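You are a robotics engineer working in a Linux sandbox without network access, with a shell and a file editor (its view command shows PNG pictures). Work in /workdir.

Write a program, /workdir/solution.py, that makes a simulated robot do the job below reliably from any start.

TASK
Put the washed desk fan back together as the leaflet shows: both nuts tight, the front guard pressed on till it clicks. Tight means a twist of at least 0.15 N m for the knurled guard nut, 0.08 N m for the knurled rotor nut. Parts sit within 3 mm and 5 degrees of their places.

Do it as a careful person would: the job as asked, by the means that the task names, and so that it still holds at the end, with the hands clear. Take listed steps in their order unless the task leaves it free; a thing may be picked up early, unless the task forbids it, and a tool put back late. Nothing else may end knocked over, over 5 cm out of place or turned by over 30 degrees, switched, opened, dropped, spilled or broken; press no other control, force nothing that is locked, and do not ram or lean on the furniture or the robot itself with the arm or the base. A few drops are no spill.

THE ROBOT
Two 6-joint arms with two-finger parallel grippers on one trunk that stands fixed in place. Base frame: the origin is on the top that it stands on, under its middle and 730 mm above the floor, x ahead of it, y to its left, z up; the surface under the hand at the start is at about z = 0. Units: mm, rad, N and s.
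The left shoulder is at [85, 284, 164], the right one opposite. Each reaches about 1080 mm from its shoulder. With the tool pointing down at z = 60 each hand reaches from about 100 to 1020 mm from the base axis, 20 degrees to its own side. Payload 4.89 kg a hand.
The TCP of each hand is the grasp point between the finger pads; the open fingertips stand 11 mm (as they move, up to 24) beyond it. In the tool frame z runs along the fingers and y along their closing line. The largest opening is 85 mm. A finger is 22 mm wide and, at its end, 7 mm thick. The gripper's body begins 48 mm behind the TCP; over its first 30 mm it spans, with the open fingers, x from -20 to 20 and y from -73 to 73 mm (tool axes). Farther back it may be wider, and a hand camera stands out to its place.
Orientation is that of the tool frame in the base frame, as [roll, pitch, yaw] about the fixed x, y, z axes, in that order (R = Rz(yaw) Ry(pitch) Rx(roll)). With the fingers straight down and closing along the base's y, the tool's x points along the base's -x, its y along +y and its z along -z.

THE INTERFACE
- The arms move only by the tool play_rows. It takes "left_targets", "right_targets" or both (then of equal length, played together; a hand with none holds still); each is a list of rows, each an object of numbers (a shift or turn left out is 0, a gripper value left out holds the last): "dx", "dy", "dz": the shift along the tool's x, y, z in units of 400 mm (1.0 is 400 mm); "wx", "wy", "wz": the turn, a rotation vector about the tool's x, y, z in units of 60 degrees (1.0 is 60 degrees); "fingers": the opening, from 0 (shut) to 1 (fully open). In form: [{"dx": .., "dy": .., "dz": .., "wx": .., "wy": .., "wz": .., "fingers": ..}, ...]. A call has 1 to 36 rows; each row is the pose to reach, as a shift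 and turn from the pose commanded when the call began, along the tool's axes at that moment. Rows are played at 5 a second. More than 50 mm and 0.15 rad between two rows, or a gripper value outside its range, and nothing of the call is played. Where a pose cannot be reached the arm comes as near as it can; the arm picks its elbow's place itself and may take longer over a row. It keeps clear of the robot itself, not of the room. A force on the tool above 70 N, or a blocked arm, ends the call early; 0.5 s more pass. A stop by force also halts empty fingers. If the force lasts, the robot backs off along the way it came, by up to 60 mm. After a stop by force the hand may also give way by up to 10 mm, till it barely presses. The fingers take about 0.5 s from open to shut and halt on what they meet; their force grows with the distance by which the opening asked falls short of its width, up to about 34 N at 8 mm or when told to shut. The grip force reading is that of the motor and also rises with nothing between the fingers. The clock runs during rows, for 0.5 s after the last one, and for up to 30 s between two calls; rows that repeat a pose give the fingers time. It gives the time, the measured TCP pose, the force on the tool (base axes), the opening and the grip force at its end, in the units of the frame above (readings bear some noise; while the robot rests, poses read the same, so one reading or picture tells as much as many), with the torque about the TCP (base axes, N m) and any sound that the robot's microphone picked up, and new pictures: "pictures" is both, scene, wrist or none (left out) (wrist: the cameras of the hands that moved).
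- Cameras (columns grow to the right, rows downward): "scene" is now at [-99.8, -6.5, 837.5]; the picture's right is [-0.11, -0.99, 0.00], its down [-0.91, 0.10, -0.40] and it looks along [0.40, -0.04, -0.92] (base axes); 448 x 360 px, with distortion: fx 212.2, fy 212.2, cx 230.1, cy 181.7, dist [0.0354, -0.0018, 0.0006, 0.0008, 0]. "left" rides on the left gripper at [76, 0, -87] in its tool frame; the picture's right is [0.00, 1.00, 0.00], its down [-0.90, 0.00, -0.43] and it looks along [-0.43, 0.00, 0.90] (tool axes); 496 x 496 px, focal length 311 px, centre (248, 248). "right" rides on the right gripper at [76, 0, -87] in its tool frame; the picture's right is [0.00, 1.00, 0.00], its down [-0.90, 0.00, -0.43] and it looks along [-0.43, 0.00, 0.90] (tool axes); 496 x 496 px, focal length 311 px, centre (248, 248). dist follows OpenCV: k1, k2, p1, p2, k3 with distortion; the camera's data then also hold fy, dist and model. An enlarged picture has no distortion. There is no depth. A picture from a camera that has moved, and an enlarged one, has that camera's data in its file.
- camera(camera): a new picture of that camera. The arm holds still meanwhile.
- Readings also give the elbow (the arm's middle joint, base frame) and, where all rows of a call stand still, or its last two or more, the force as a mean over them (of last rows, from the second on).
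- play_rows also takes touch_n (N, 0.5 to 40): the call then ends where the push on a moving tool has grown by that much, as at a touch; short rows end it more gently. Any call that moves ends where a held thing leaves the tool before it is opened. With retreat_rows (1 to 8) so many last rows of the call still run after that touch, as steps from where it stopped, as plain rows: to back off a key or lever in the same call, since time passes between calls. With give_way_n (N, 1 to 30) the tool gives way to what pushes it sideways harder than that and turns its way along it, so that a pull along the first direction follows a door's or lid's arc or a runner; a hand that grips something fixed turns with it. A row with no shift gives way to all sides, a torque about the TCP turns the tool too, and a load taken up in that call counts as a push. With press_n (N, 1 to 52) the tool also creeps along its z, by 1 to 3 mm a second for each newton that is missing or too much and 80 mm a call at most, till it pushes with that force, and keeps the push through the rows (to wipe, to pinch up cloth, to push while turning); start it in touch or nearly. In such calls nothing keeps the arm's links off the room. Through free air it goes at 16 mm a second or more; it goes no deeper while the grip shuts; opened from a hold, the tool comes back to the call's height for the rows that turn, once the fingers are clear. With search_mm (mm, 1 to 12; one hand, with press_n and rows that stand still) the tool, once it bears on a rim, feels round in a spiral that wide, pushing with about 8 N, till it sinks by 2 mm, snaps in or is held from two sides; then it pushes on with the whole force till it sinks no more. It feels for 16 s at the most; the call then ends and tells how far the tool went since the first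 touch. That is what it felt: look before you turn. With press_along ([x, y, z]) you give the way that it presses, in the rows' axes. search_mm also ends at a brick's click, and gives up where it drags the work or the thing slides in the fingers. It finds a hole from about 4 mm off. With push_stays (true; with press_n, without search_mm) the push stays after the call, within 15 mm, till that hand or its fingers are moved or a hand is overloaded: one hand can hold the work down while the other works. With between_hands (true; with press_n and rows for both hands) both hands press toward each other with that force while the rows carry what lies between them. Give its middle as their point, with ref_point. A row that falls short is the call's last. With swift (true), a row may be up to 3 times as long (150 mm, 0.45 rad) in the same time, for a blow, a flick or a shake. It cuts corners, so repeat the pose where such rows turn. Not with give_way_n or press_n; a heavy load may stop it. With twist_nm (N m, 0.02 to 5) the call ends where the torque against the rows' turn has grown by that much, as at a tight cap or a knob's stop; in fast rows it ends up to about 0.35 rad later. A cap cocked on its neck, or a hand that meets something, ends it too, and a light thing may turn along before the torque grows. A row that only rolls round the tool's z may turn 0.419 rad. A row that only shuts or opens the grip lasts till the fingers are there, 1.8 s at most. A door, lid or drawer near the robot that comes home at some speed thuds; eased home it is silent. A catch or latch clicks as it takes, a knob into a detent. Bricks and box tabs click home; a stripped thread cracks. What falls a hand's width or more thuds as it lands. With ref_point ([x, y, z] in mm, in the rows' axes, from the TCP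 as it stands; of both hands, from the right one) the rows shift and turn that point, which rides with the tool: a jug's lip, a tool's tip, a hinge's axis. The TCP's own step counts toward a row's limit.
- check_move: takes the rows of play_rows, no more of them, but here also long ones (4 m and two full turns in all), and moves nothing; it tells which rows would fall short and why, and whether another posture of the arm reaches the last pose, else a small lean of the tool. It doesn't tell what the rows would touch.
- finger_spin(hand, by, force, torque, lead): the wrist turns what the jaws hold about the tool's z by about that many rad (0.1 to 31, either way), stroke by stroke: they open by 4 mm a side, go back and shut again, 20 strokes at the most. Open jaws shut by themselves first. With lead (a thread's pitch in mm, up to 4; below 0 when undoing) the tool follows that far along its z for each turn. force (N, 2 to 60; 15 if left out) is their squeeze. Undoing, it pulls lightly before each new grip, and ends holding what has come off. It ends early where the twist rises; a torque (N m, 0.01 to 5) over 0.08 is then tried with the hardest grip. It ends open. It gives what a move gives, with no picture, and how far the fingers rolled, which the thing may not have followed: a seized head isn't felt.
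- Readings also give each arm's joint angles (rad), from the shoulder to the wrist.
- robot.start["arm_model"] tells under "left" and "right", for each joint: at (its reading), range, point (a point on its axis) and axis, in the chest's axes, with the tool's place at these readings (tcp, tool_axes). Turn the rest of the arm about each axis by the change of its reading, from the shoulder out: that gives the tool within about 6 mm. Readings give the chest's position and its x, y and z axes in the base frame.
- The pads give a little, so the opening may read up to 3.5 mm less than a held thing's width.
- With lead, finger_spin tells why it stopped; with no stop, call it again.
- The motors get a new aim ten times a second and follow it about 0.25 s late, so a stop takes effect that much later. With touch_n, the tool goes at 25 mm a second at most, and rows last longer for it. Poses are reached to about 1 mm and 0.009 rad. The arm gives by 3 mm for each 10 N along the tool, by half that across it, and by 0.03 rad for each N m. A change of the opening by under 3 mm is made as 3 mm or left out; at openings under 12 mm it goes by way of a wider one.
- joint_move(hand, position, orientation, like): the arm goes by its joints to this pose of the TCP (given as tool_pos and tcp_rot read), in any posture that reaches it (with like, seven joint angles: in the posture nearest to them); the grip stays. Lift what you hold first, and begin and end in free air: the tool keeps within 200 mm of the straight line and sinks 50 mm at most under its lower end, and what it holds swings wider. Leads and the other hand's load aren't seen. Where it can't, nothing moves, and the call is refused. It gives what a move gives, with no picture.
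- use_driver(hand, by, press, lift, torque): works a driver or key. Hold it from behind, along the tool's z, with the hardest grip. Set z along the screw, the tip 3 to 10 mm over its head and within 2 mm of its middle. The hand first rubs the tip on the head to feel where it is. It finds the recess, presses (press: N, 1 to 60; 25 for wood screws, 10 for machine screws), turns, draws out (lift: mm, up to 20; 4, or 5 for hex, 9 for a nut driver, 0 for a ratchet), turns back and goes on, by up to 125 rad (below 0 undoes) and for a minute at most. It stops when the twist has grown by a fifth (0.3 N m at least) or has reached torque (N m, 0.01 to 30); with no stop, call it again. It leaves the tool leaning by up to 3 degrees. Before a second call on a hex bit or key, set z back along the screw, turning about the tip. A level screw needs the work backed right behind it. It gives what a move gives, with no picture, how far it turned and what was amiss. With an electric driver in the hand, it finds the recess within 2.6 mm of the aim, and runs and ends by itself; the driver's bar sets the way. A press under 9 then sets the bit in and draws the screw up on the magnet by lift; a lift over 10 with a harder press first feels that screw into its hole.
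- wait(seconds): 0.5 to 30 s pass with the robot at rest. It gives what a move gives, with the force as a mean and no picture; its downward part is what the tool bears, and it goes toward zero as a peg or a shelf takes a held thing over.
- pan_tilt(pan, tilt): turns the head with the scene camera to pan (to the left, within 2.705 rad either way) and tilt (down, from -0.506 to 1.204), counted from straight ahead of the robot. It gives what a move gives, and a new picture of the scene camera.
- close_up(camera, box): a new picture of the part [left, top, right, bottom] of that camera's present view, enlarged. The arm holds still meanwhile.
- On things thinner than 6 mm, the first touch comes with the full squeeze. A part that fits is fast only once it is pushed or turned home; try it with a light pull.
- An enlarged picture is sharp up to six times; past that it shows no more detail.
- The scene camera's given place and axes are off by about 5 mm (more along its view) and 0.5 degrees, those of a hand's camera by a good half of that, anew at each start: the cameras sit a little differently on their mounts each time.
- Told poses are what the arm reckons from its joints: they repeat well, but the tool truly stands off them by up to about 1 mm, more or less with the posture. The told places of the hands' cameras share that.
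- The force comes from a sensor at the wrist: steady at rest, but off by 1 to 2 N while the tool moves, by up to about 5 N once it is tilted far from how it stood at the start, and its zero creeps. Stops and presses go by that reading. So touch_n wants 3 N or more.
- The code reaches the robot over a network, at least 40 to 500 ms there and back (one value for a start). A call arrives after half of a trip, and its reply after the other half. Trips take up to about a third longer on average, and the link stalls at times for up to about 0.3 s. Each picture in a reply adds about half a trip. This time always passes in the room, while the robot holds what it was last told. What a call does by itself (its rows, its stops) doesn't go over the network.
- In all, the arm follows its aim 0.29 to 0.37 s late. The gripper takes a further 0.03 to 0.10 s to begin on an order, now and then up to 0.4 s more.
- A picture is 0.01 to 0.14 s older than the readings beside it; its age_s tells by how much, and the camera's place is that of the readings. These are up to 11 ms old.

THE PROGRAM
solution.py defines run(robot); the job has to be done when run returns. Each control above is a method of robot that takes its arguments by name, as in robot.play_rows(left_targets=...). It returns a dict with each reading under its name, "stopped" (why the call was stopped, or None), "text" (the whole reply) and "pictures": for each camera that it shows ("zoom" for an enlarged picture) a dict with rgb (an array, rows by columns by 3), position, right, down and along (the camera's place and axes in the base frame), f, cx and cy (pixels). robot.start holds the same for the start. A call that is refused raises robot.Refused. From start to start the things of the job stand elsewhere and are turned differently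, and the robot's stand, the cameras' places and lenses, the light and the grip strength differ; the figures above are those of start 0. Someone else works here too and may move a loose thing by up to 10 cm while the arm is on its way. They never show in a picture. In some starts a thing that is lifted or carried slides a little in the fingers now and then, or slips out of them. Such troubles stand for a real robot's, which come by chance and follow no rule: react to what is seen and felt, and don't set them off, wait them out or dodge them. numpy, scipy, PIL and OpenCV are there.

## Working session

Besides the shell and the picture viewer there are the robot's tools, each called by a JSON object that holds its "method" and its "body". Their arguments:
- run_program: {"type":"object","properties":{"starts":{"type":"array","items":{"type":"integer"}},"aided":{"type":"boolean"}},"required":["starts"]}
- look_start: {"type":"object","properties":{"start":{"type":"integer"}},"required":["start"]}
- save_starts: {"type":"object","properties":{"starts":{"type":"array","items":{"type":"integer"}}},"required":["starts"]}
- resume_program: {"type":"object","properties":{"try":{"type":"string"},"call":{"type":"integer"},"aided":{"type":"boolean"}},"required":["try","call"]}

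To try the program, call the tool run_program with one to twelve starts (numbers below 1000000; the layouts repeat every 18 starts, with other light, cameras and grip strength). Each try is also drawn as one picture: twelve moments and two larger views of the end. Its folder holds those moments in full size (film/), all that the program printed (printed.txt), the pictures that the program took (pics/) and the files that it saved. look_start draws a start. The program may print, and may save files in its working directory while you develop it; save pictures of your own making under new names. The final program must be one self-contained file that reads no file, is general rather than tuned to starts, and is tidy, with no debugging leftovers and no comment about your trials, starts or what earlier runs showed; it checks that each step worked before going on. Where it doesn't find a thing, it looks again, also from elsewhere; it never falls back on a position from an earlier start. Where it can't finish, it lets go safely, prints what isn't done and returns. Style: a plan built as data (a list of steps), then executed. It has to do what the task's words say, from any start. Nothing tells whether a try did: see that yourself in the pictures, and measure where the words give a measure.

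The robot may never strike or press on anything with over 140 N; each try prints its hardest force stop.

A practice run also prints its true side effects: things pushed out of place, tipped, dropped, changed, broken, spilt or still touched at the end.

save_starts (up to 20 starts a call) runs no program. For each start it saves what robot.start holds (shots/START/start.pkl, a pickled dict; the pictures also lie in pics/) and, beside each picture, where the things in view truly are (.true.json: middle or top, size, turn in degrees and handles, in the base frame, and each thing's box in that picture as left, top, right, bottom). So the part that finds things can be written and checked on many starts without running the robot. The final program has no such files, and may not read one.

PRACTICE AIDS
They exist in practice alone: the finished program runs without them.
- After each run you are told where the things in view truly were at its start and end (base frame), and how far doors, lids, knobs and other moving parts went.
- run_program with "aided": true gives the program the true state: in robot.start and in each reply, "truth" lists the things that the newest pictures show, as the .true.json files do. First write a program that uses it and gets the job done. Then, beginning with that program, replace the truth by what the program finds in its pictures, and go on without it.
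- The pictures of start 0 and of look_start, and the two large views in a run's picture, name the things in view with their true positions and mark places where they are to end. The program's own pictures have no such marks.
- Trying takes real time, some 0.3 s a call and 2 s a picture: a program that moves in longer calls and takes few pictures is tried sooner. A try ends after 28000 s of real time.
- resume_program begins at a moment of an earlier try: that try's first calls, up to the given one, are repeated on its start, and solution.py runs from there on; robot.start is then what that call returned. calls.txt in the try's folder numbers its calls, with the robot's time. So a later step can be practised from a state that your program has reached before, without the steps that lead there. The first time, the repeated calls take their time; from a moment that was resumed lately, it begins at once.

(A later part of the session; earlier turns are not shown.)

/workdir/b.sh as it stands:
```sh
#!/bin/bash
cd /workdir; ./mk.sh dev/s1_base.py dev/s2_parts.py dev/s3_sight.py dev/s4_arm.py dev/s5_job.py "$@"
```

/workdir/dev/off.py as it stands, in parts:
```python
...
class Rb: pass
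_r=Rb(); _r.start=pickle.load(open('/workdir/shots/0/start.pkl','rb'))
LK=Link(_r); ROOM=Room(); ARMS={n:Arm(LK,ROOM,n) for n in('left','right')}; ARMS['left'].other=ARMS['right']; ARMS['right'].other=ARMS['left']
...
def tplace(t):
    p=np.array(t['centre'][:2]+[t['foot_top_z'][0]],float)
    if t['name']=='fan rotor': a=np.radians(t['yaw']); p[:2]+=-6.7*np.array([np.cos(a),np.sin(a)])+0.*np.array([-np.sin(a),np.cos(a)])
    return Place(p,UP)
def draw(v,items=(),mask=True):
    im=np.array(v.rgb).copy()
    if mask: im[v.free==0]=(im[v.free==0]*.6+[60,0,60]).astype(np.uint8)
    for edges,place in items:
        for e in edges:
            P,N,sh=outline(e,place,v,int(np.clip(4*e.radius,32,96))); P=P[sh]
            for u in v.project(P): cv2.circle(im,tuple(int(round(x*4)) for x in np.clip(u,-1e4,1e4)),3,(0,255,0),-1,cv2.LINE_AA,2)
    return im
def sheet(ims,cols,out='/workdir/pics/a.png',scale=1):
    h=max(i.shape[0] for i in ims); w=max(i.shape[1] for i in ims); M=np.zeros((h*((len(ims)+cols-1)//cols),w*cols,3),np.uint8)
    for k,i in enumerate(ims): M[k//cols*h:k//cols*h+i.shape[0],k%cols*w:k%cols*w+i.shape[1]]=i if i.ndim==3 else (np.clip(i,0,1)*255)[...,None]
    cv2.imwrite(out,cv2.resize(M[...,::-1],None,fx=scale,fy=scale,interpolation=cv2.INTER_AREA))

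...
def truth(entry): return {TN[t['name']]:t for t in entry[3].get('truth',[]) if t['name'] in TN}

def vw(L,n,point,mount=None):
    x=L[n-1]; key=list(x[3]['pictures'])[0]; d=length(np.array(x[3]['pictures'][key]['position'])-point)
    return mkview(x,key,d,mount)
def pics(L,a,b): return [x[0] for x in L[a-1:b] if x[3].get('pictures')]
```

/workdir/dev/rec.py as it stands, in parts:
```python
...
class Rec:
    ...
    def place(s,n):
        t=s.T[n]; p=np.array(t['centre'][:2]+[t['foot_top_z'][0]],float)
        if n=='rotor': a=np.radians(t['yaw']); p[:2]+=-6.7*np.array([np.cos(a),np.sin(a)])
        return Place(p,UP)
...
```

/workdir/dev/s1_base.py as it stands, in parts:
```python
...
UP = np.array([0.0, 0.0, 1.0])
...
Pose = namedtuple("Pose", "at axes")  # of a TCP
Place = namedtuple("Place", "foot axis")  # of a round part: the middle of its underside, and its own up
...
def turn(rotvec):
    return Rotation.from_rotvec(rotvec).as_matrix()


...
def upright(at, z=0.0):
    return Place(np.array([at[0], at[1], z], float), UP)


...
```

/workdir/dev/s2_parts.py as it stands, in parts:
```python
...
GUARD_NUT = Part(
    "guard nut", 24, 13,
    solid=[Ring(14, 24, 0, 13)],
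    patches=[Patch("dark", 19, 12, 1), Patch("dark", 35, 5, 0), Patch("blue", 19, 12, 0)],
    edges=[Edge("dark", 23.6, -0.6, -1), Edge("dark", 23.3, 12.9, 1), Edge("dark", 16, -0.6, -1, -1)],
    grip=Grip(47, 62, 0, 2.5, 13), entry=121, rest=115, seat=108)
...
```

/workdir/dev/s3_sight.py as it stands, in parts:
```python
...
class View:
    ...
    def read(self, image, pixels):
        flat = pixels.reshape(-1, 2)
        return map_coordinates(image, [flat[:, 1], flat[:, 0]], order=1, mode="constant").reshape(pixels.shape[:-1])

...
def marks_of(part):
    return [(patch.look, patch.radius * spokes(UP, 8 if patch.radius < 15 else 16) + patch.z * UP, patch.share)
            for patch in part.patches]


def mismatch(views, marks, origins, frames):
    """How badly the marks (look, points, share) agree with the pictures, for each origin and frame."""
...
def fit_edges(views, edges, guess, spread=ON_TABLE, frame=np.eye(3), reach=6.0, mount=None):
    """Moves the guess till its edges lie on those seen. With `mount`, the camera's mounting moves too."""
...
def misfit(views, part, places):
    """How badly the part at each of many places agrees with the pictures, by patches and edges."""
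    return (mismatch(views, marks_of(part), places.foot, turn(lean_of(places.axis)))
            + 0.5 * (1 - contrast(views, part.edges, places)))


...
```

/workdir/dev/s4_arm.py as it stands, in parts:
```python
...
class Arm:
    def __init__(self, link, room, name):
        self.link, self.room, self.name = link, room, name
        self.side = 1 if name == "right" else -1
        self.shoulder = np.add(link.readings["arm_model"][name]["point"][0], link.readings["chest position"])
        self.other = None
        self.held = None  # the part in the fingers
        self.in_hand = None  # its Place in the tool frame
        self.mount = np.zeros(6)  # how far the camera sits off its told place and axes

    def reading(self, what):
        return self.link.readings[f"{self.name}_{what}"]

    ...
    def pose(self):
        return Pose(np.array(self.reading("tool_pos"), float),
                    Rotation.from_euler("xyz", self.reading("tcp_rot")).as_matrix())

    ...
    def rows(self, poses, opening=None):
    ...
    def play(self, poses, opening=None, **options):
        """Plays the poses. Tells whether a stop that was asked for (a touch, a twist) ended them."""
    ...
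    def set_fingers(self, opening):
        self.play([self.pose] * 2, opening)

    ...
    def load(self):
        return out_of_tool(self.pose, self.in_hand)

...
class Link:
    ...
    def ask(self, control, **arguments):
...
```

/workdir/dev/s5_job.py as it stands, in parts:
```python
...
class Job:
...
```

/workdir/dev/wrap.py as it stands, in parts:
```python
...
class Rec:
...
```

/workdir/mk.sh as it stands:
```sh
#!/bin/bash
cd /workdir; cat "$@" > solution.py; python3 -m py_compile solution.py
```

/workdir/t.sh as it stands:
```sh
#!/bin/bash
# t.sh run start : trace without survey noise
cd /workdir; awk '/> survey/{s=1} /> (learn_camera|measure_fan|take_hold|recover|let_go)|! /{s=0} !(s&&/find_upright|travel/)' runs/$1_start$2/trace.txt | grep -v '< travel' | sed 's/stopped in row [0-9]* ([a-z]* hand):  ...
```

```bash
cd /workdir && ./t.sh 024 36 | grep -E 'spin|twist|tighten|attempt|peek|!|None|HEARD|learn|check' ; ./t.sh 024 41 | tail -22
```

```text
[0 t0] > attempt back guard
[8 t8]  > learn_camera right
[29 t39]  < learn_camera [326.7  61.   -0. ] mount [ 2.1 -0.4 -1.1 -2.7 -7.2  4.1] T[326.  62.   0.] tilt 0 yaw 120.0 
[31 t45]  > learn_camera left
[52 t71]  < learn_camera [325.2  62.4  -0. ] mount [ 3.7  0.8 -7.4 -0.8 -7.3  0.4] T[326.  62.   0.] tilt 0 yaw 120.0 
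[72 t100]   < peek [-0.3  0.3  0. ] s0.47 
[80 t114]  > check left back guard
[90 t127] > attempt guard nut
[108 t164]   < find_upright guard nut None T[ 26. 286.   0.] tilt 0 yaw -117.0 
[128 t195]   < find_upright guard nut None T[160. 140.   0.] tilt 0 yaw -147.0 
[129 t195]   < find_upright guard nut None T[160. 140.   0.] tilt 0 yaw -147.0 
[129 t195]  ! take_hold the guard nut is no longer where it was
[129 t195] ! attempt the guard nut is no longer where it was
[135 t205] > attempt guard nut
[168 t258]   < peek [-0.4  0.1  0. ] s0.58 
[179 t305]   spin 6.283 None [324.7  63.1 139.2] [179.8   0.3 144.1]
[181 t336]   spin 6.283 None [324.3  63.1 138.4] [179.7   0.2 144.2]
[183 t368]   spin 6.283 None [324.2  63.3 138.2] [179.6   0.2 143.9]
[185 t400]   spin 6.283 None [323.5  64.1 138. ] [179.3   0.  144.1]
[187 t431]   spin 6.283 None [323.4  64.3 137. ] [-179.3    0.4  144.5]
[191 t475]   spin 5.777 the twist at the wrist rose to the torque asked for [323.   64.  136.4] [-179.8    0.4  145.2]
[192 t476]   > tighten left guard nut 0.15
[197 t483]    < twist 0.01 F[0.6, -0.5, 0.4] yaw 2.517 
[202 t490]    < twist 0.06 F[-3.0, 2.1, 13.4] yaw 2.482 
[205 t494]    < twist 0.01 F[0.0, 2.8, 12.8] yaw 2.445 
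[208 t498]    < twist 0.05 F[-2.8, 2.1, 13.1] yaw 2.416 
[211 t502]    < twist 0.05 F[-0.7, 2.2, 12.4] yaw 2.38 
[214 t507]    < twist 0.10 F[-0.3, -0.9, 11.5] yaw 2.347 
[217 t511]    < twist 0.15 F[-0.7, 0.2, 12.3] yaw 2.311 
[220 t515]    < twist 0.12 F[-3.3, 0.2, 12.7] yaw 2.278 
[223 t519]    < twist 0.15 F[-2.6, -0.2, 11.7] yaw 2.241 
[226 t523]    < twist 0.19 F[-3.1, -0.9, 11.8] yaw 2.205 
[232 t531]    < twist 0.02 F[-2.6, -0.9, 12.0] yaw 2.201 
[235 t535]    < twist 0.19 F[-0.5, -1.3, 11.6] yaw 2.171 
[241 t543]    < twist 0.11 F[-0.4, -1.0, 11.6] yaw 2.166 
[244 t547]    < twist 0.30 F[-1.9, -1.3, 9.7] yaw 2.136 
[250 t556]    < twist 0.13 F[-1.0, -0.7, 8.7] yaw 2.133 
[253 t560]    < twist 0.15 F[0.5, -1.7, 7.6] yaw 2.103 
[256 t564]    < twist 0.13 F[-0.6, -2.4, 9.6] yaw 2.067 
[259 t568]    < twist 0.26 F[-3.7, 1.9, 10.3] yaw 2.037 
[265 t576]    < twist 0.10 F[-2.2, 1.9, 11.2] yaw 2.03 
[268 t580]    < twist 0.34 F[0.9, 0.1, 8.7] yaw 2.003 
[274 t588]    < twist 0.06 F[0.5, -0.8, 9.1] yaw 1.998 
[277 t592]    < twist 0.49 F[0.3, -1.1, 9.0] yaw 1.965 
[283 t600]    < twist 0.14 F[-1.4, -2.3, 8.7] yaw 1.958 
[286 t604]    < twist 0.04 F[-0.3, 0.1, 6.7] yaw 1.925 
[289 t608]    < twist 0.38 F[-0.7, -1.7, 4.6] yaw 1.899 
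[295 t617]    < twist 0.18 F[-2.4, 0.6, 7.2] yaw 1.894 
[298 t621]    < twist 0.26 F[-1.6, 1.6, 7.6] yaw 1.857 
[304 t629]    < twist 0.09 F[-1.5, 0.9, 7.0] yaw 1.852 
[307 t633]    < twist 0.41 F[-2.4, -2.3, 6.8] yaw 1.827 
[313 t641]    < twist 0.13 F[-2.7, -2.2, 6.9] yaw 1.82 
[320 t663]   spin 0.0 the twist at the wrist rose to the torque asked for [323.3  64.7 136.7] [179.5   0.1 144.1]
[321 t664]   > tighten left guard nut 0.15
[326 t671]    < twist 0.01 F[-0.2, 0.1, 0.3] yaw 2.515 
[331 t678]    < twist 0.23 F[-2.6, 2.0, 14.2] yaw 2.491 
[337 t687]    < twist -0.01 F[-2.4, 2.2, 14.8] yaw 2.482 
[340 t691]    < twist 0.16 F[-2.3, 1.7, 12.9] yaw 2.451 
[346 t699]    < twist 0.02 F[-1.9, 2.2, 12.5] yaw 2.444 
[349 t703]    < twist -0.15 F[0.0, -2.5, 9.1] yaw 2.41 
[352 t707]    < twist 0.19 F[0.8, -1.9, 7.8] yaw 2.382 
[358 t715]    < twist -0.10 F[0.4, -2.6, 7.1] yaw 2.379 
[361 t719]    < twist 0.17 F[1.0, -0.9, 7.8] yaw 2.353 
[367 t727]    < twist 0.15 F[2.6, 1.2, 7.8] yaw 2.344 
[370 t731]    < twist 0.06 F[-1.3, -3.2, 6.8] yaw 2.313 
[373 t735]    < twist 0.05 F[-0.1, -3.1, 8.7] yaw 2.276 
[376 t740]    < twist -0.03 F[-1.8, -2.7, 7.6] yaw 2.243 
[379 t744]    < twist 0.09 F[-3.4, -2.5, 8.4] yaw 2.211 
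[382 t748]    < twist 0.17 F[0.4, -0.4, 6.3] yaw 2.17 
[388 t756]    < twist 0.06 F[-0.3, -1.5, 7.1] yaw 2.168 
[391 t760]    < twist 0.20 F[-3.6, 1.1, 7.4] yaw 2.136 
[397 t768]    < twist 0.08 F[-3.2, 0.5, 6.7] yaw 2.133 
[400 t772]    < twist 0.26 F[-3.2, 0.2, 5.9] yaw 2.105 
[406 t780]    < twist 0.12 F[-2.3, -1.2, 5.6] yaw 2.099 
[409 t784]    < twist 0.30 F[-1.9, 0.2, 5.9] yaw 2.07 
[415 t792]    < twist 0.17 F[-1.8, 0.1, 4.9] yaw 2.065 
[418 t796]    < twist 0.42 F[1.4, -0.1, 4.0] yaw 2.042 
[424 t804]    < twist 0.27 F[0.6, -0.7, 4.2] yaw 2.035 
[427 t808]    < twist 0.27 F[1.7, 2.8, 5.1] yaw 2.0 
[433 t816]    < twist 0.17 F[1.5, 2.2, 5.0] yaw 1.995 
[436 t820]    < twist 0.32 F[1.7, 2.7, 5.0] yaw 1.967 
[442 t828]    < twist 0.19 F[1.1, 0.0, 5.4] yaw 1.964 
[445 t833]    < twist 0.44 F[0.0, 0.5, 5.2] yaw 1.932 
[451 t841]    < twist 0.27 F[0.3, 0.3, 4.9] yaw 1.925 
[454 t845]    < twist 0.34 F[1.9, 3.4, 5.9] yaw 1.897 
[460 t853]    < twist 0.21 F[1.3, 0.1, 5.4] yaw 1.894 
[464 t859]  > check left guard nut
[472 t872] > attempt rotor
[522 t952]   < peek [-0.2 -0.2  0. ] s0.25 
[529 t967]  > check right rotor
[537 t980] > attempt rotor nut
[581 t1053]   < peek [ 0.2  0.1 -0. ] s0.55 
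[610 t1120]   spin 6.283 None [323.4  66.8 189.3] [-180.    -0.4  144.8]
[612 t1151]   spin 6.283 None [323.5  66.5 188. ] [-179.9    0.4  144. ]
[614 t1182]   spin 6.283 None [323.3  66.4 187. ] [179.6   0.6 144.5]
[616 t1213]   spin 6.283 None [322.5  66.6 186. ] [179.5   0.4 144.3]
[618 t1245]   spin 6.283 None [323.6  66.3 184.8] [-180.     0.   144.9]
[620 t1284]   spin 5.777 the twist at the wrist rose to the torque asked for [323.5  66.4 183.5] [179.6   0.4 159.6]
[621 t1285]   > tighten left rotor nut 0.08
[626 t1292]    < twist 0.03 F[-0.2, -0.5, 0.4] yaw 2.518 
[631 t1299]    < twist 0.14 F[-3.0, 1.7, 15.2] yaw 2.485 
[637 t1307]    < twist 0.11 F[-2.6, 1.4, 15.1] yaw 2.484 
[640 t1311]    < twist 0.15 F[-3.3, 1.8, 15.6] yaw 2.45 
[646 t1320]    < twist 0.11 F[-2.9, 1.6, 15.5] yaw 2.45 
[649 t1324]    < twist 0.14 F[-2.8, 1.6, 16.3] yaw 2.417 
[655 t1332]    < twist 0.11 F[-2.5, 1.4, 16.1] yaw 2.417 
[658 t1336]    < twist 0.11 F[-2.3, 1.7, 16.3] yaw 2.384 
[661 t1340]    < twist 0.15 F[-2.4, 1.8, 15.8] yaw 2.351 
[667 t1348]    < twist 0.12 F[-2.2, 1.6, 15.7] yaw 2.349 
[670 t1352]    < twist 0.19 F[-2.5, 1.6, 16.0] yaw 2.313 
[676 t1360]    < twist 0.15 F[-2.4, 1.3, 16.1] yaw 2.313 
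[679 t1364]    < twist 0.22 F[0.7, -1.8, 15.4] yaw 2.278 
[685 t1372]    < twist 0.18 F[0.5, -1.7, 15.3] yaw 2.276 
[689 t1379]  > check left rotor nut
[697 t1392] > attempt front guard
[731 t1444]   < peek [-0.1 -0.3 -0. ] s0.23 
[739 t1460]   HEARD snap
[742 t1465]  > check right front guard
[138 t165]   REFUSED play_rows row 1 steps farther than a row can; nothing moved
[138 t165]  ! screw_down play_rows was refused: row 1 steps farther than a row can; nothing moved
[138 t165] ! attempt play_rows was refused: row 1 steps farther than a row can; nothing moved
[138 t165] > let_go 
[144 t173] > attempt guard nut
[144 t173]  > survey guard nut
[146 t173]  > measure_fan right guard nut
[155 t188]   < find_near stand [469.5 -83.2  -0. ] 0.0deg s0.69 T[470. -84.   0.] tilt 0 yaw -178.0 
[155 t188]  > take_hold right guard nut
[157 t191]    short right hand would fall short: row 27 (row 27: the arm would meet the robot's body; short by 35.0 mm and 0.017 rad; no clear posture reaches the last po
[158 t191]    short right hand would fall short: row 27 (row 27: the arm would meet the robot's body; short by 35.0 mm and 0.017 rad; no clear posture reaches the last po
[159 t191]    short right hand would fall short: row 30 (row 30: the arm would meet the robot's body; short by 35.0 mm and 0.017 rad; no clear posture reaches the last po
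[160 t191]    short right hand would fall short: row 30 (row 30: the arm would meet the robot's body; short by 35.0 mm and 0.017 rad; no clear posture reaches the last po
[161 t191]    short right hand would fall short: row 25, 26 (row 25: the arm would meet the robot's body; short by 10.0 mm and 0.035 rad; no clear posture reaches the las
[162 t191]    short right hand would fall short: row 25, 26 (row 25: the arm would meet the robot's body; short by 10.0 mm and 0.035 rad; no clear posture reaches the las
[163 t191]    short right hand would fall short: row 28, 29 (row 28: the arm would meet the robot's body; short by 10.0 mm and 0.035 rad; no clear posture reaches the las
[164 t191]    short right hand would fall short: row 28, 29 (row 28: the arm would meet the robot's body; short by 10.0 mm and 0.035 rad; no clear posture reaches the las
[164 t191]   ! travel the right arm has no clear way
[164 t191]  ! take_hold the right arm has no clear way
[164 t191] ! attempt the right arm has no clear way
[164 t191] > let_go 
[171 t200] > let_go 
```

```bash
cd /workdir && sed -n '160,166p;391,395p' runs/024_start43/calls.txt | cut -c1-150; cat > dev/e16.py <<'E'

def run(robot):
    REC[0]=rec=Rec(robot); rec.start=dict(pickle.loads(START),**robot.start); job=Job(rec); arm=job.arms[0]; link=job.link
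    def st(tag,n=4):
        T=[];F=[]
        for _ in range(n): r=link.ask('wait',seconds=0.5); T.append(r['left_torque'][2]); F.append(r['left_force'])
        link.ask('camera',camera='left'); nut=rec.T['guard nut']; s=rec.T['stand']; b=rec.T['back guard']
        print(tag,f"hand {np.degrees(arm.reading('tcp_rot')[2]):.1f} z {arm.pose.at[2]} op {arm.reading('opening')} nut {nut['yaw']} back {b['yaw']} stand {s['yaw']} {s['centre'][:2]} T",T,'F',np.mean(F,0),np.std(F,0))
    st('open'); arm.set_fingers(0); st('shut',8)
    for k in range(14):
        at,axes=arm.pose; arm.play([Pose(at,turn(-0.05*UP)@axes)]*2); st(f'step{k}')
E
python3 - <<'E'
import pickle
s=pickle.load(open('/workdir/shots/0/start.pkl','rb'))
open('/workdir/dev/start.py','w').write('START='+repr(pickle.dumps({'arm_model':s['arm_model'],'chest position':list(s['chest position'])}))+'\n')
E
./b.sh dev/wrap.py dev/start.py dev/e16.py
```

```text
160 353.8 s finger_spin
161 355.0 s play_rows
162 393.1 s finger_spin
163 394.3 s play_rows
164 395.5 s wait
165 396.6 s wait
166 397.8 s wait
391 839.1 s play_rows
392 875.9 s finger_spin
393 877.3 s play_rows
394 878.4 s wait
395 879.6 s wait
```

{"method": "resume_program", "body": {"try": "024_start43", "call": 163, "aided": true}}

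```text
start 43: the program ran to its end; ended at 495 s after 99 calls; force stops 0; side effects: df nut is still touched; picture: runs/025_start43/film.png
truly, at the start (base frame, mm): desk fan stand middle [258.0, 107.0, 83.0], turned -20.0 degrees; white back guard middle [265.0, 300.0, 20.0], turned -90.0 degrees; fan rotor middle [352.0, -345.0, 13.0], turned -30.0 degrees; knurled guard nut middle [187.0, 453.0, 7.0], turned -5.0 degrees; knurled rotor nut middle [328.0, 458.0, 10.0], turned -69.0 degrees; blue front guard middle [271.0, -109.0, 30.0], turned -95.0 degrees; leaflet middle [484.0, 278.0, 133.0], turned -84.0 degrees; domino middle [545.0, -30.0, 4.0], turned -122.0 degrees; domino middle [600.0, -15.0, 4.0], turned -82.0 degrees; domino middle [605.0, -85.0, 4.0], turned -104.0 degrees; domino middle [550.0, -100.0, 4.0], turned -69.0 degrees; domino middle [590.0, -145.0, 4.0], turned -20.0 degrees; domino middle [530.0, -165.0, 4.0], turned 10.0 degrees; domino middle [605.0, -210.0, 4.0], turned 5.0 degrees; nail brush middle [545.0, 605.0, 17.0], turned -10.0 degrees; pack of cards middle [580.0, -280.0, 10.0], turned -78.0 degrees
truly, at the end (base frame, mm): desk fan stand middle [255.0, 108.0, 83.0], turned -29.0 degrees; white back guard middle [255.0, 108.0, 125.0], turned -159.0 degrees; fan rotor middle [352.0, -345.0, 13.0], turned -30.0 degrees; knurled guard nut middle [255.0, 108.0, 114.0], turned -62.0 degrees; knurled rotor nut middle [328.0, 458.0, 10.0], turned -69.0 degrees; blue front guard middle [271.0, -109.0, 30.0], turned -95.0 degrees; leaflet middle [484.0, 278.0, 133.0], turned -84.0 degrees; domino middle [545.0, -30.0, 4.0], turned -122.0 degrees; domino middle [550.0, -100.0, 4.0], turned -69.0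 degrees; domino middle [600.0, -15.0, 4.0], turned -82.0 degrees; domino middle [530.0, -165.0, 4.0], turned 10.0 degrees; domino middle [605.0, -85.0, 4.0], turned -104.0 degrees; domino middle [590.0, -145.0, 4.0], turned -20.0 degrees; stand fan plug middle [649.0, -590.0, 190.0], turned -90.0 degrees; harmonica middle [490.0, -315.0, 11.0], turned -98.0 degrees
open hand 143.3 z 132.2 op 71.0 nut -34.0 back -150.0 stand -20.0 [255.0, 108.0] T [0.0, 0.0, 0.0, 0.01] F [-0.  -0.1  0.4] [0.2 0.1 0.1]
shut hand 143.3 z 132.5 op 47.9 nut -34.0 back -150.0 stand -20.0 [255.0, 108.0] T [0.0, -0.01, -0.01, 0.0, 0.0, -0.02, -0.01, 0.0] F [0.  0.2 0.4] [0.1 0.1 0.2]
step0 hand 140.5 z 132.5 op 47.9 nut -37.0 back -150.0 stand -20.0 [255.0, 108.0] T [0.11, 0.1, 0.08, 0.07] F [ 0.6 -0.4  0.2] [0.1 0.  0.1]
step1 hand 137.5 z 132.5 op 47.9 nut -40.0 back -151.0 stand -20.0 [255.0, 108.0] T [0.12, 0.1, 0.08, 0.06] F [ 0.4 -0.1  0.2] [0.2 0.1 0.1]
step2 hand 134.7 z 132.5 op 47.9 nut -42.0 back -151.0 stand -20.0 [255.0, 108.0] T [0.17, 0.07, 0.11, -0.07] F [0.2 0.2 0.4] [0.4 0.4 0.5]
step3 hand 131.7 z 132.6 op 47.9 nut -45.0 back -151.0 stand -20.0 [255.0, 108.0] T [0.19, 0.05, 0.0, 0.09] F [-0.2 -0.6  0.2] [0.3 0.6 0.1]
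step4 hand 129.1 z 132.6 op 47.9 nut -48.0 back -151.0 stand -20.0 [255.0, 108.0] T [0.25, -0.02, -0.02, 0.11] F [ 0.1 -0.2  0.2] [0.3 0.5 0.2]
step5 hand 126.1 z 132.5 op 47.9 nut -50.0 back -152.0 stand -21.0 [255.0, 108.0] T [0.27, 0.12, -0.01, -0.1] F [ 0.2 -0.8  0.5] [0.5 0.9 0.6]
step6 hand 123.1 z 132.5 op 47.9 nut -53.0 back -153.0 stand -22.0 [255.0, 108.0] T [0.11, 0.11, 0.0, 0.03] F [ 0.6 -0.8  0. ] [0.8 0.4 0.2]
step7 hand 120.2 z 132.5 op 47.5 nut -55.0 back -154.0 stand -23.0 [255.0, 108.0] T [0.23, 0.19, 0.0, 0.12] F [-0.3 -1.2  0.6] [0.3 0.7 0.6]
step8 hand 117.5 z 132.4 op 47.5 nut -56.0 back -155.0 stand -24.0 [255.0, 108.0] T [0.06, 0.2, -0.1, 0.06] F [ 0.3 -0.3  0.3] [0.3 0.5 0.4]
step9 hand 114.5 z 132.4 op 47.2 nut -56.0 back -155.0 stand -24.0 [255.0, 108.0] T [0.13, 0.07, 0.05, -0.03] F [ 0.  -0.   0.9] [0.7 0.6 0.5]
step10 hand 111.7 z 132.4 op 46.9 nut -55.0 back -155.0 stand -24.0 [255.0, 108.0] T [-0.02, 0.0, 0.06, -0.21] F [ 0.8 -0.4  1. ] [0.5 0.5 0.7]
step11 hand 108.9 z 132.3 op 46.5 nut -57.0 back -156.0 stand -25.0 [255.0, 108.0] T [0.01, 0.01, 0.1, 0.13] F [ 0.1 -0.5  1.1] [0.7 0.7 0.9]
step12 hand 106.0 z 132.3 op 46.5 nut -60.0 back -158.0 stand -27.0 [255.0, 108.0] T [0.18, 0.15, -0.03, 0.05] F [ 0.6 -0.4  0.8] [0.9 0.1 0.5]
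step13 hand 103.2 z 132.2 op 46.5 nut -62.0 back -159.0 stand -29.0 [255.0, 108.0] T [0.05, 0.13, -0.15, 0.09] F [-0.6 -0.8  0.3] [0.3 0.7 0.1]
```

```bash
cd /workdir && cat > dev/e16.py <<'E'

def run(robot):
    REC[0]=rec=Rec(robot); rec.start=dict(pickle.loads(START),**robot.start); job=Job(rec); arm=job.arms[0]; link=job.link
    N='guard nut' if arm.pose.at[2]<160 else 'rotor nut'
    def st(tag,n=3):
        T=[arm.reading('torque')[2]];F=[]
        for _ in range(n): r=link.ask('wait',seconds=0.5); T.append(r['left_torque'][2]); F.append(r['left_force'])
        link.ask('camera',camera='left'); nut=rec.T[N]; s=rec.T['stand']; b=rec.T['back guard' if N=='guard nut' else 'rotor']
        print(tag,f"hand {np.degrees(arm.reading('tcp_rot')[2]):.1f} z {arm.pose.at[2]} op {arm.reading('opening')} nut {nut['yaw']} under {b['yaw']} stand {s['yaw']} {s['centre'][:2]} T",T,'F',np.mean(F,0),np.std(F,0))
    st('open'); arm.set_fingers(0); st('shut')
    if N=='rotor nut':
      for k in range(12):
        at,axes=arm.pose; arm.play([Pose(at,turn(-0.07*UP)@axes)]*2); st(f'step{k}')
    else:
      at,axes=arm.pose
      r=link.ask('play_rows',**arm.rows([Pose(at,turn(-0.02*max(k-3,0)*UP)@axes) for k in range(1,28)]),press_n=10,twist_nm=0.25); print(r['stopped']); st('turned')
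      arm.set_fingers(62); st('open')
E
./b.sh dev/wrap.py dev/start.py dev/e16.py
```

```text
(no output)
```

{"method": "resume_program", "body": {"try": "024_start43", "call": 163, "aided": true}}

```text
start 43: the program ran to its end; ended at 418 s after 19 calls; force stops 0; side effects: none; picture: runs/026_start43/film.png
truly, at the start (base frame, mm): desk fan stand middle [258.0, 107.0, 83.0], turned -20.0 degrees; white back guard middle [265.0, 300.0, 20.0], turned -90.0 degrees; fan rotor middle [352.0, -345.0, 13.0], turned -30.0 degrees; knurled guard nut middle [187.0, 453.0, 7.0], turned -5.0 degrees; knurled rotor nut middle [328.0, 458.0, 10.0], turned -69.0 degrees; blue front guard middle [271.0, -109.0, 30.0], turned -95.0 degrees; leaflet middle [484.0, 278.0, 133.0], turned -84.0 degrees; domino middle [545.0, -30.0, 4.0], turned -122.0 degrees; domino middle [600.0, -15.0, 4.0], turned -82.0 degrees; domino middle [605.0, -85.0, 4.0], turned -104.0 degrees; domino middle [550.0, -100.0, 4.0], turned -69.0 degrees; domino middle [590.0, -145.0, 4.0], turned -20.0 degrees; domino middle [530.0, -165.0, 4.0], turned 10.0 degrees; domino middle [605.0, -210.0, 4.0], turned 5.0 degrees; nail brush middle [545.0, 605.0, 17.0], turned -10.0 degrees; pack of cards middle [580.0, -280.0, 10.0], turned -78.0 degrees
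truly, at the end (base frame, mm): desk fan stand middle [255.0, 108.0, 83.0], turned -20.0 degrees; white back guard middle [255.0, 108.0, 125.0], turned -150.0 degrees; fan rotor middle [352.0, -345.0, 13.0], turned -30.0 degrees; knurled guard nut middle [255.0, 108.0, 114.0], turned -43.0 degrees; knurled rotor nut middle [328.0, 458.0, 10.0], turned -69.0 degrees; blue front guard middle [271.0, -109.0, 30.0], turned -95.0 degrees; leaflet middle [484.0, 278.0, 133.0], turned -84.0 degrees; domino middle [545.0, -30.0, 4.0], turned -122.0 degrees; domino middle [550.0, -100.0, 4.0], turned -69.0 degrees; domino middle [600.0, -15.0, 4.0], turned -82.0 degrees; domino middle [530.0, -165.0, 4.0], turned 10.0 degrees; domino middle [605.0, -85.0, 4.0], turned -104.0 degrees; domino middle [590.0, -145.0, 4.0], turned -20.0 degrees; stand fan plug middle [649.0, -590.0, 190.0], turned -90.0 degrees; harmonica middle [490.0, -315.0, 11.0], turned -98.0 degrees
open hand 143.3 z 132.2 op 71.0 nut -34.0 under -150.0 stand -20.0 [255.0, 108.0] T [0.01, 0.0, 0.0, 0.0] F [-0.  -0.1  0.5] [0.2 0.1 0.1]
shut hand 143.3 z 132.5 op 47.9 nut -34.0 under -150.0 stand -20.0 [255.0, 108.0] T [-0.01, 0.01, 0.0, 0.0] F [0.  0.3 0.4] [0.2 0.1 0.2]
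stopped in row 12 (left hand): the torque grew by the amount asked; the commanded pose is now the measured one
turned hand 134.2 z 132.6 op 47.9 nut -43.0 under -150.0 stand -20.0 [255.0, 108.0] T [-0.02, 0.02, -0.12, -0.05] F [0.9 0.2 0.7] [0.2 0.5 0.6]
open hand 134.7 z 132.5 op 61.7 nut -43.0 under -150.0 stand -20.0 [255.0, 108.0] T [-0.01, 0.0, -0.01, -0.01] F [0.5 0.  0.2] [0.3 0.1 0.1]
```

{"method": "resume_program", "body": {"try": "024_start43", "call": 393, "aided": true}}

```text
start 43: the program ran to its end; ended at 948 s after 69 calls; force stops 0; side effects: df knob is still touched; picture: runs/027_start43/film.png
truly, at the start (base frame, mm): desk fan stand middle [258.0, 107.0, 83.0], turned -20.0 degrees; white back guard middle [265.0, 300.0, 20.0], turned -90.0 degrees; fan rotor middle [352.0, -345.0, 13.0], turned -30.0 degrees; knurled guard nut middle [187.0, 453.0, 7.0], turned -5.0 degrees; knurled rotor nut middle [328.0, 458.0, 10.0], turned -69.0 degrees; blue front guard middle [271.0, -109.0, 30.0], turned -95.0 degrees; leaflet middle [484.0, 278.0, 133.0], turned -84.0 degrees; domino middle [545.0, -30.0, 4.0], turned -122.0 degrees; domino middle [600.0, -15.0, 4.0], turned -82.0 degrees; domino middle [605.0, -85.0, 4.0], turned -104.0 degrees; domino middle [550.0, -100.0, 4.0], turned -69.0 degrees; domino middle [590.0, -145.0, 4.0], turned -20.0 degrees; domino middle [530.0, -165.0, 4.0], turned 10.0 degrees; domino middle [605.0, -210.0, 4.0], turned 5.0 degrees; nail brush middle [545.0, 605.0, 17.0], turned -10.0 degrees; pack of cards middle [580.0, -280.0, 10.0], turned -78.0 degrees
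truly, at the end (base frame, mm): desk fan stand middle [254.0, 109.0, 83.0], turned -46.0 degrees; white back guard middle [254.0, 110.0, 125.0], turned -177.0 degrees; fan rotor middle [260.0, 112.0, 140.0], turned 31.0 degrees; knurled guard nut middle [254.0, 109.0, 114.0], turned -87.0 degrees; knurled rotor nut middle [254.0, 109.0, 163.0], turned -166.0 degrees; blue front guard middle [271.0, -109.0, 30.0], turned -95.0 degrees; leaflet middle [484.0, 278.0, 133.0], turned -84.0 degrees; domino middle [545.0, -30.0, 4.0], turned -122.0 degrees; domino middle [550.0, -100.0, 4.0], turned -69.0 degrees; domino middle [600.0, -15.0, 4.0], turned -82.0 degrees; domino middle [530.0, -165.0, 4.0], turned 10.0 degrees; domino middle [605.0, -85.0, 4.0], turned -104.0 degrees; stand fan plug middle [649.0, -590.0, 190.0], turned -90.0 degrees; harmonica middle [490.0, -315.0, 11.0], turned -98.0 degrees
open hand 147.9 z 182.4 op 47.2 nut -129.0 under 54.0 stand -21.0 [255.0, 108.0] T [-0.02, -0.03, -0.03, -0.02] F [ 0.6 -0.   0.7] [0.1 0.1 0.2]
shut hand 147.9 z 182.6 op 32.0 nut -129.0 under 54.0 stand -21.0 [255.0, 108.0] T [-0.02, -0.01, -0.01, 0.0] F [0.6 0.2 1.3] [0.1 0.2 0.1]
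step0 hand 143.9 z 182.6 op 32.0 nut -133.0 under 54.0 stand -21.0 [255.0, 108.0] T [0.12, 0.11, 0.1, 0.1] F [ 1.  -0.5  1. ] [0.1 0.3 0.1]
step1 hand 140.0 z 182.5 op 32.0 nut -137.0 under 54.0 stand -21.0 [255.0, 108.0] T [0.13, 0.11, 0.1, 0.13] F [ 1.2 -0.5  0.5] [0.1 0.2 0.2]
step2 hand 136.1 z 182.6 op 32.0 nut -142.0 under 54.0 stand -21.0 [255.0, 108.0] T [0.12, 0.11, 0.09, 0.29] F [ 1.2 -0.7  0.9] [0.3 0.2 0.1]
step3 hand 132.3 z 182.6 op 32.0 nut -145.0 under 51.0 stand -24.0 [255.0, 108.0] T [0.38, 0.28, 0.32, 0.36] F [0.2 0.3 0.9] [0.1 0.2 0.1]
step4 hand 128.1 z 182.5 op 32.0 nut -148.0 under 48.0 stand -28.0 [255.0, 109.0] T [0.32, 0.34, 0.22, 0.33] F [0.7 0.6 0.6] [0.1 0.  0.2]
step5 hand 123.9 z 182.5 op 32.0 nut -152.0 under 44.0 stand -32.0 [255.0, 108.0] T [0.2, 0.12, 0.11, 0.12] F [2.7 1.2 0.6] [1.2 1.  0.5]
step6 hand 119.7 z 182.8 op 32.0 nut -156.0 under 41.0 stand -35.0 [254.0, 109.0] T [0.21, 0.14, 0.12, 0.11] F [-1.3 -0.9  0.8] [0.3 0.1 0.3]
step7 hand 115.9 z 182.7 op 32.0 nut -159.0 under 38.0 stand -39.0 [255.0, 109.0] T [0.13, 0.1, 0.09, 0.09] F [2.9 1.8 0.7] [0.4 0.2 0.2]
step8 hand 112.3 z 182.4 op 32.0 nut -161.0 under 35.0 stand -41.0 [254.0, 108.0] T [0.4, 0.3, 0.22, 0.2] F [ 0.5 -0.7  0.7] [0.1 0.1 0.2]
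step9 hand 108.2 z 182.4 op 32.0 nut -164.0 under 33.0 stand -44.0 [254.0, 109.0] T [0.34, 0.36, 0.28, 0.25] F [0.6 0.8 0.5] [0.1 0.  0.2]
step10 hand 104.1 z 182.3 op 32.0 nut -166.0 under 31.0 stand -45.0 [254.0, 109.0] T [0.34, 0.28, 0.22, 0.26] F [ 0.5 -0.5  0.6] [0.3 0.3 0.1]
step11 hand 99.8 z 182.4 op 32.0 nut -166.0 under 31.0 stand -46.0 [254.0, 109.0] T [0.25, 0.1, 0.18, 0.16] F [-0.3 -0.7  0.7] [0.1 0.2 0.3]
```

```bash
cd /workdir && grep HEARD runs/02[5-7]*/trace.txt; sed -n '/take_hold left guard nut/,/no longer/p' runs/024_start36/trace.txt | head -24 | cut -c1-150; cat > /tmp/a.py <<'E'
exec(open('/workdir/dev/off.py').read())
L=load('/workdir/runs/024_start36'); m=np.array([ 3.7,0.8,-7.4,-0.8e-3,-7.3e-3,0.4e-3])
ims=[]
for n in pics(L,106,129):
    t=truth(L[n-1]).get('guard nut'); P=tplace(t).foot if t else np.array([26,286,0.]); v=vw(L,n,P,m)
    f=fit_edges([v],GUARD_NUT.edges,upright(P,P[2])); print(n,P,f.place.foot,f.support,misfit([v],GUARD_NUT,Place(P[None],UP[None])),mismatch([v],marks_of(GUARD_NUT),P[None],np.eye(3)))
    ims.append(draw(v,[(GUARD_NUT.edges,f.place)]))
sheet(ims,4,scale=.7)
E
python3 /tmp/a.py
```

```text
[104 t154]  > take_hold left guard nut
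[107 t164]   < travel left [133.1 262.2  55.8] lean 26 yaw -45 
[108 t164]   < find_upright guard nut None T[ 26. 286.   0.] tilt 0 yaw -117.0 
[109 t164]   < find_upright guard nut [ 25.9 285.7   0. ] 0.0deg s0.58 T[ 26. 286.   0.] tilt 0 yaw -117.0 
[111 t169]   < travel left [ 32.3 261.7  53.2] lean 34 yaw -75 
[112 t169]   < find_upright guard nut [ 25.7 285.9   0. ] 0.0deg s0.52 T[ 26. 286.   0.] tilt 0 yaw -117.0 
[114 t172]   < find_upright guard nut [ 25.8 285.6   0. ] 0.0deg s0.52 T[ 26. 286.   0.] tilt 0 yaw -117.0 
[118 t178]   < find_near guard nut [ 30.8 266.3  30.7] 3.1deg s0.65 T[ 31. 267.  29.] tilt 0 yaw -117.0 
[118 t178]  < measure_load in hand [-8.3 -0.3 23.6] [34.7  0.2] open 46.8 
[118 t178]  > put_down left
[118 t178]   > carry left [160. 140.   0.] 35
[120 t183]    < travel left [158.2 132.5  58.8] lean 37 yaw -105 
[121 t183]    < find_near guard nut [159.7 140.6  33.3] 5.1deg s0.72 T[160. 140.  31.] tilt 3 yaw -147.0 
[121 t183]   < measure_load in hand [-8.8 -0.5 25.4] [30.4  0.4] open 46.8 
[123 t188]   stop stopped in row 5 (left hand): the force on the tool changed by as much [158.5 134.   26.4] [-0.5, 1.3, -1.1]
[123 t188]   > release left [159.7 139.8   0. ] 0.0deg
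[125 t191]  > take_hold left guard nut
[127 t195]   < travel left [159.7 139.8  56.4] lean 0 yaw -75 
[128 t195]   < find_upright guard nut None T[160. 140.   0.] tilt 0 yaw -147.0 
[129 t195]   < find_upright guard nut None T[160. 140.   0.] tilt 0 yaw -147.0 
[129 t195]  ! take_hold the guard nut is no longer where it was
[147 t225]  > take_hold left guard nut
[150 t233]   < travel left [161.6 139.3  56.4] lean 0 yaw 15 
[151 t233]   < find_upright guard nut [159.6 140.2   0. ] 0.0deg s0.63 T[160. 140.   0.] tilt 0 yaw -147.0 
108 [ 26. 286.   0.] [ 26. 286.   0.] 0.0 [1.05] [0.55]
109 [ 26. 286.   0.] [ 25.96 285.7    0.  ] 0.576178 [0.28] [0.02]
112 [ 26. 286.   0.] [ 25.79 285.83   0.  ] 0.5182421 [0.28] [0.]
114 [ 26. 286.   0.] [ 25.67 285.62   0.  ] 0.4945637 [0.29] [0.]
118 [ 31. 267.  29.] [ 30.64 266.9   29.  ] 0.69510186 [0.07] [0.]
121 [160. 140.  31.] [159.56 140.45  31.  ] 0.6978816 [0.07] [0.]
128 [160. 140.   0.] [159.61 140.25   0.  ] 0.57269824 [0.41] [0.19]
129 [160. 140.   0.] [159.52 140.17  -0.  ] 0.6248905 [0.55] [0.31]
```

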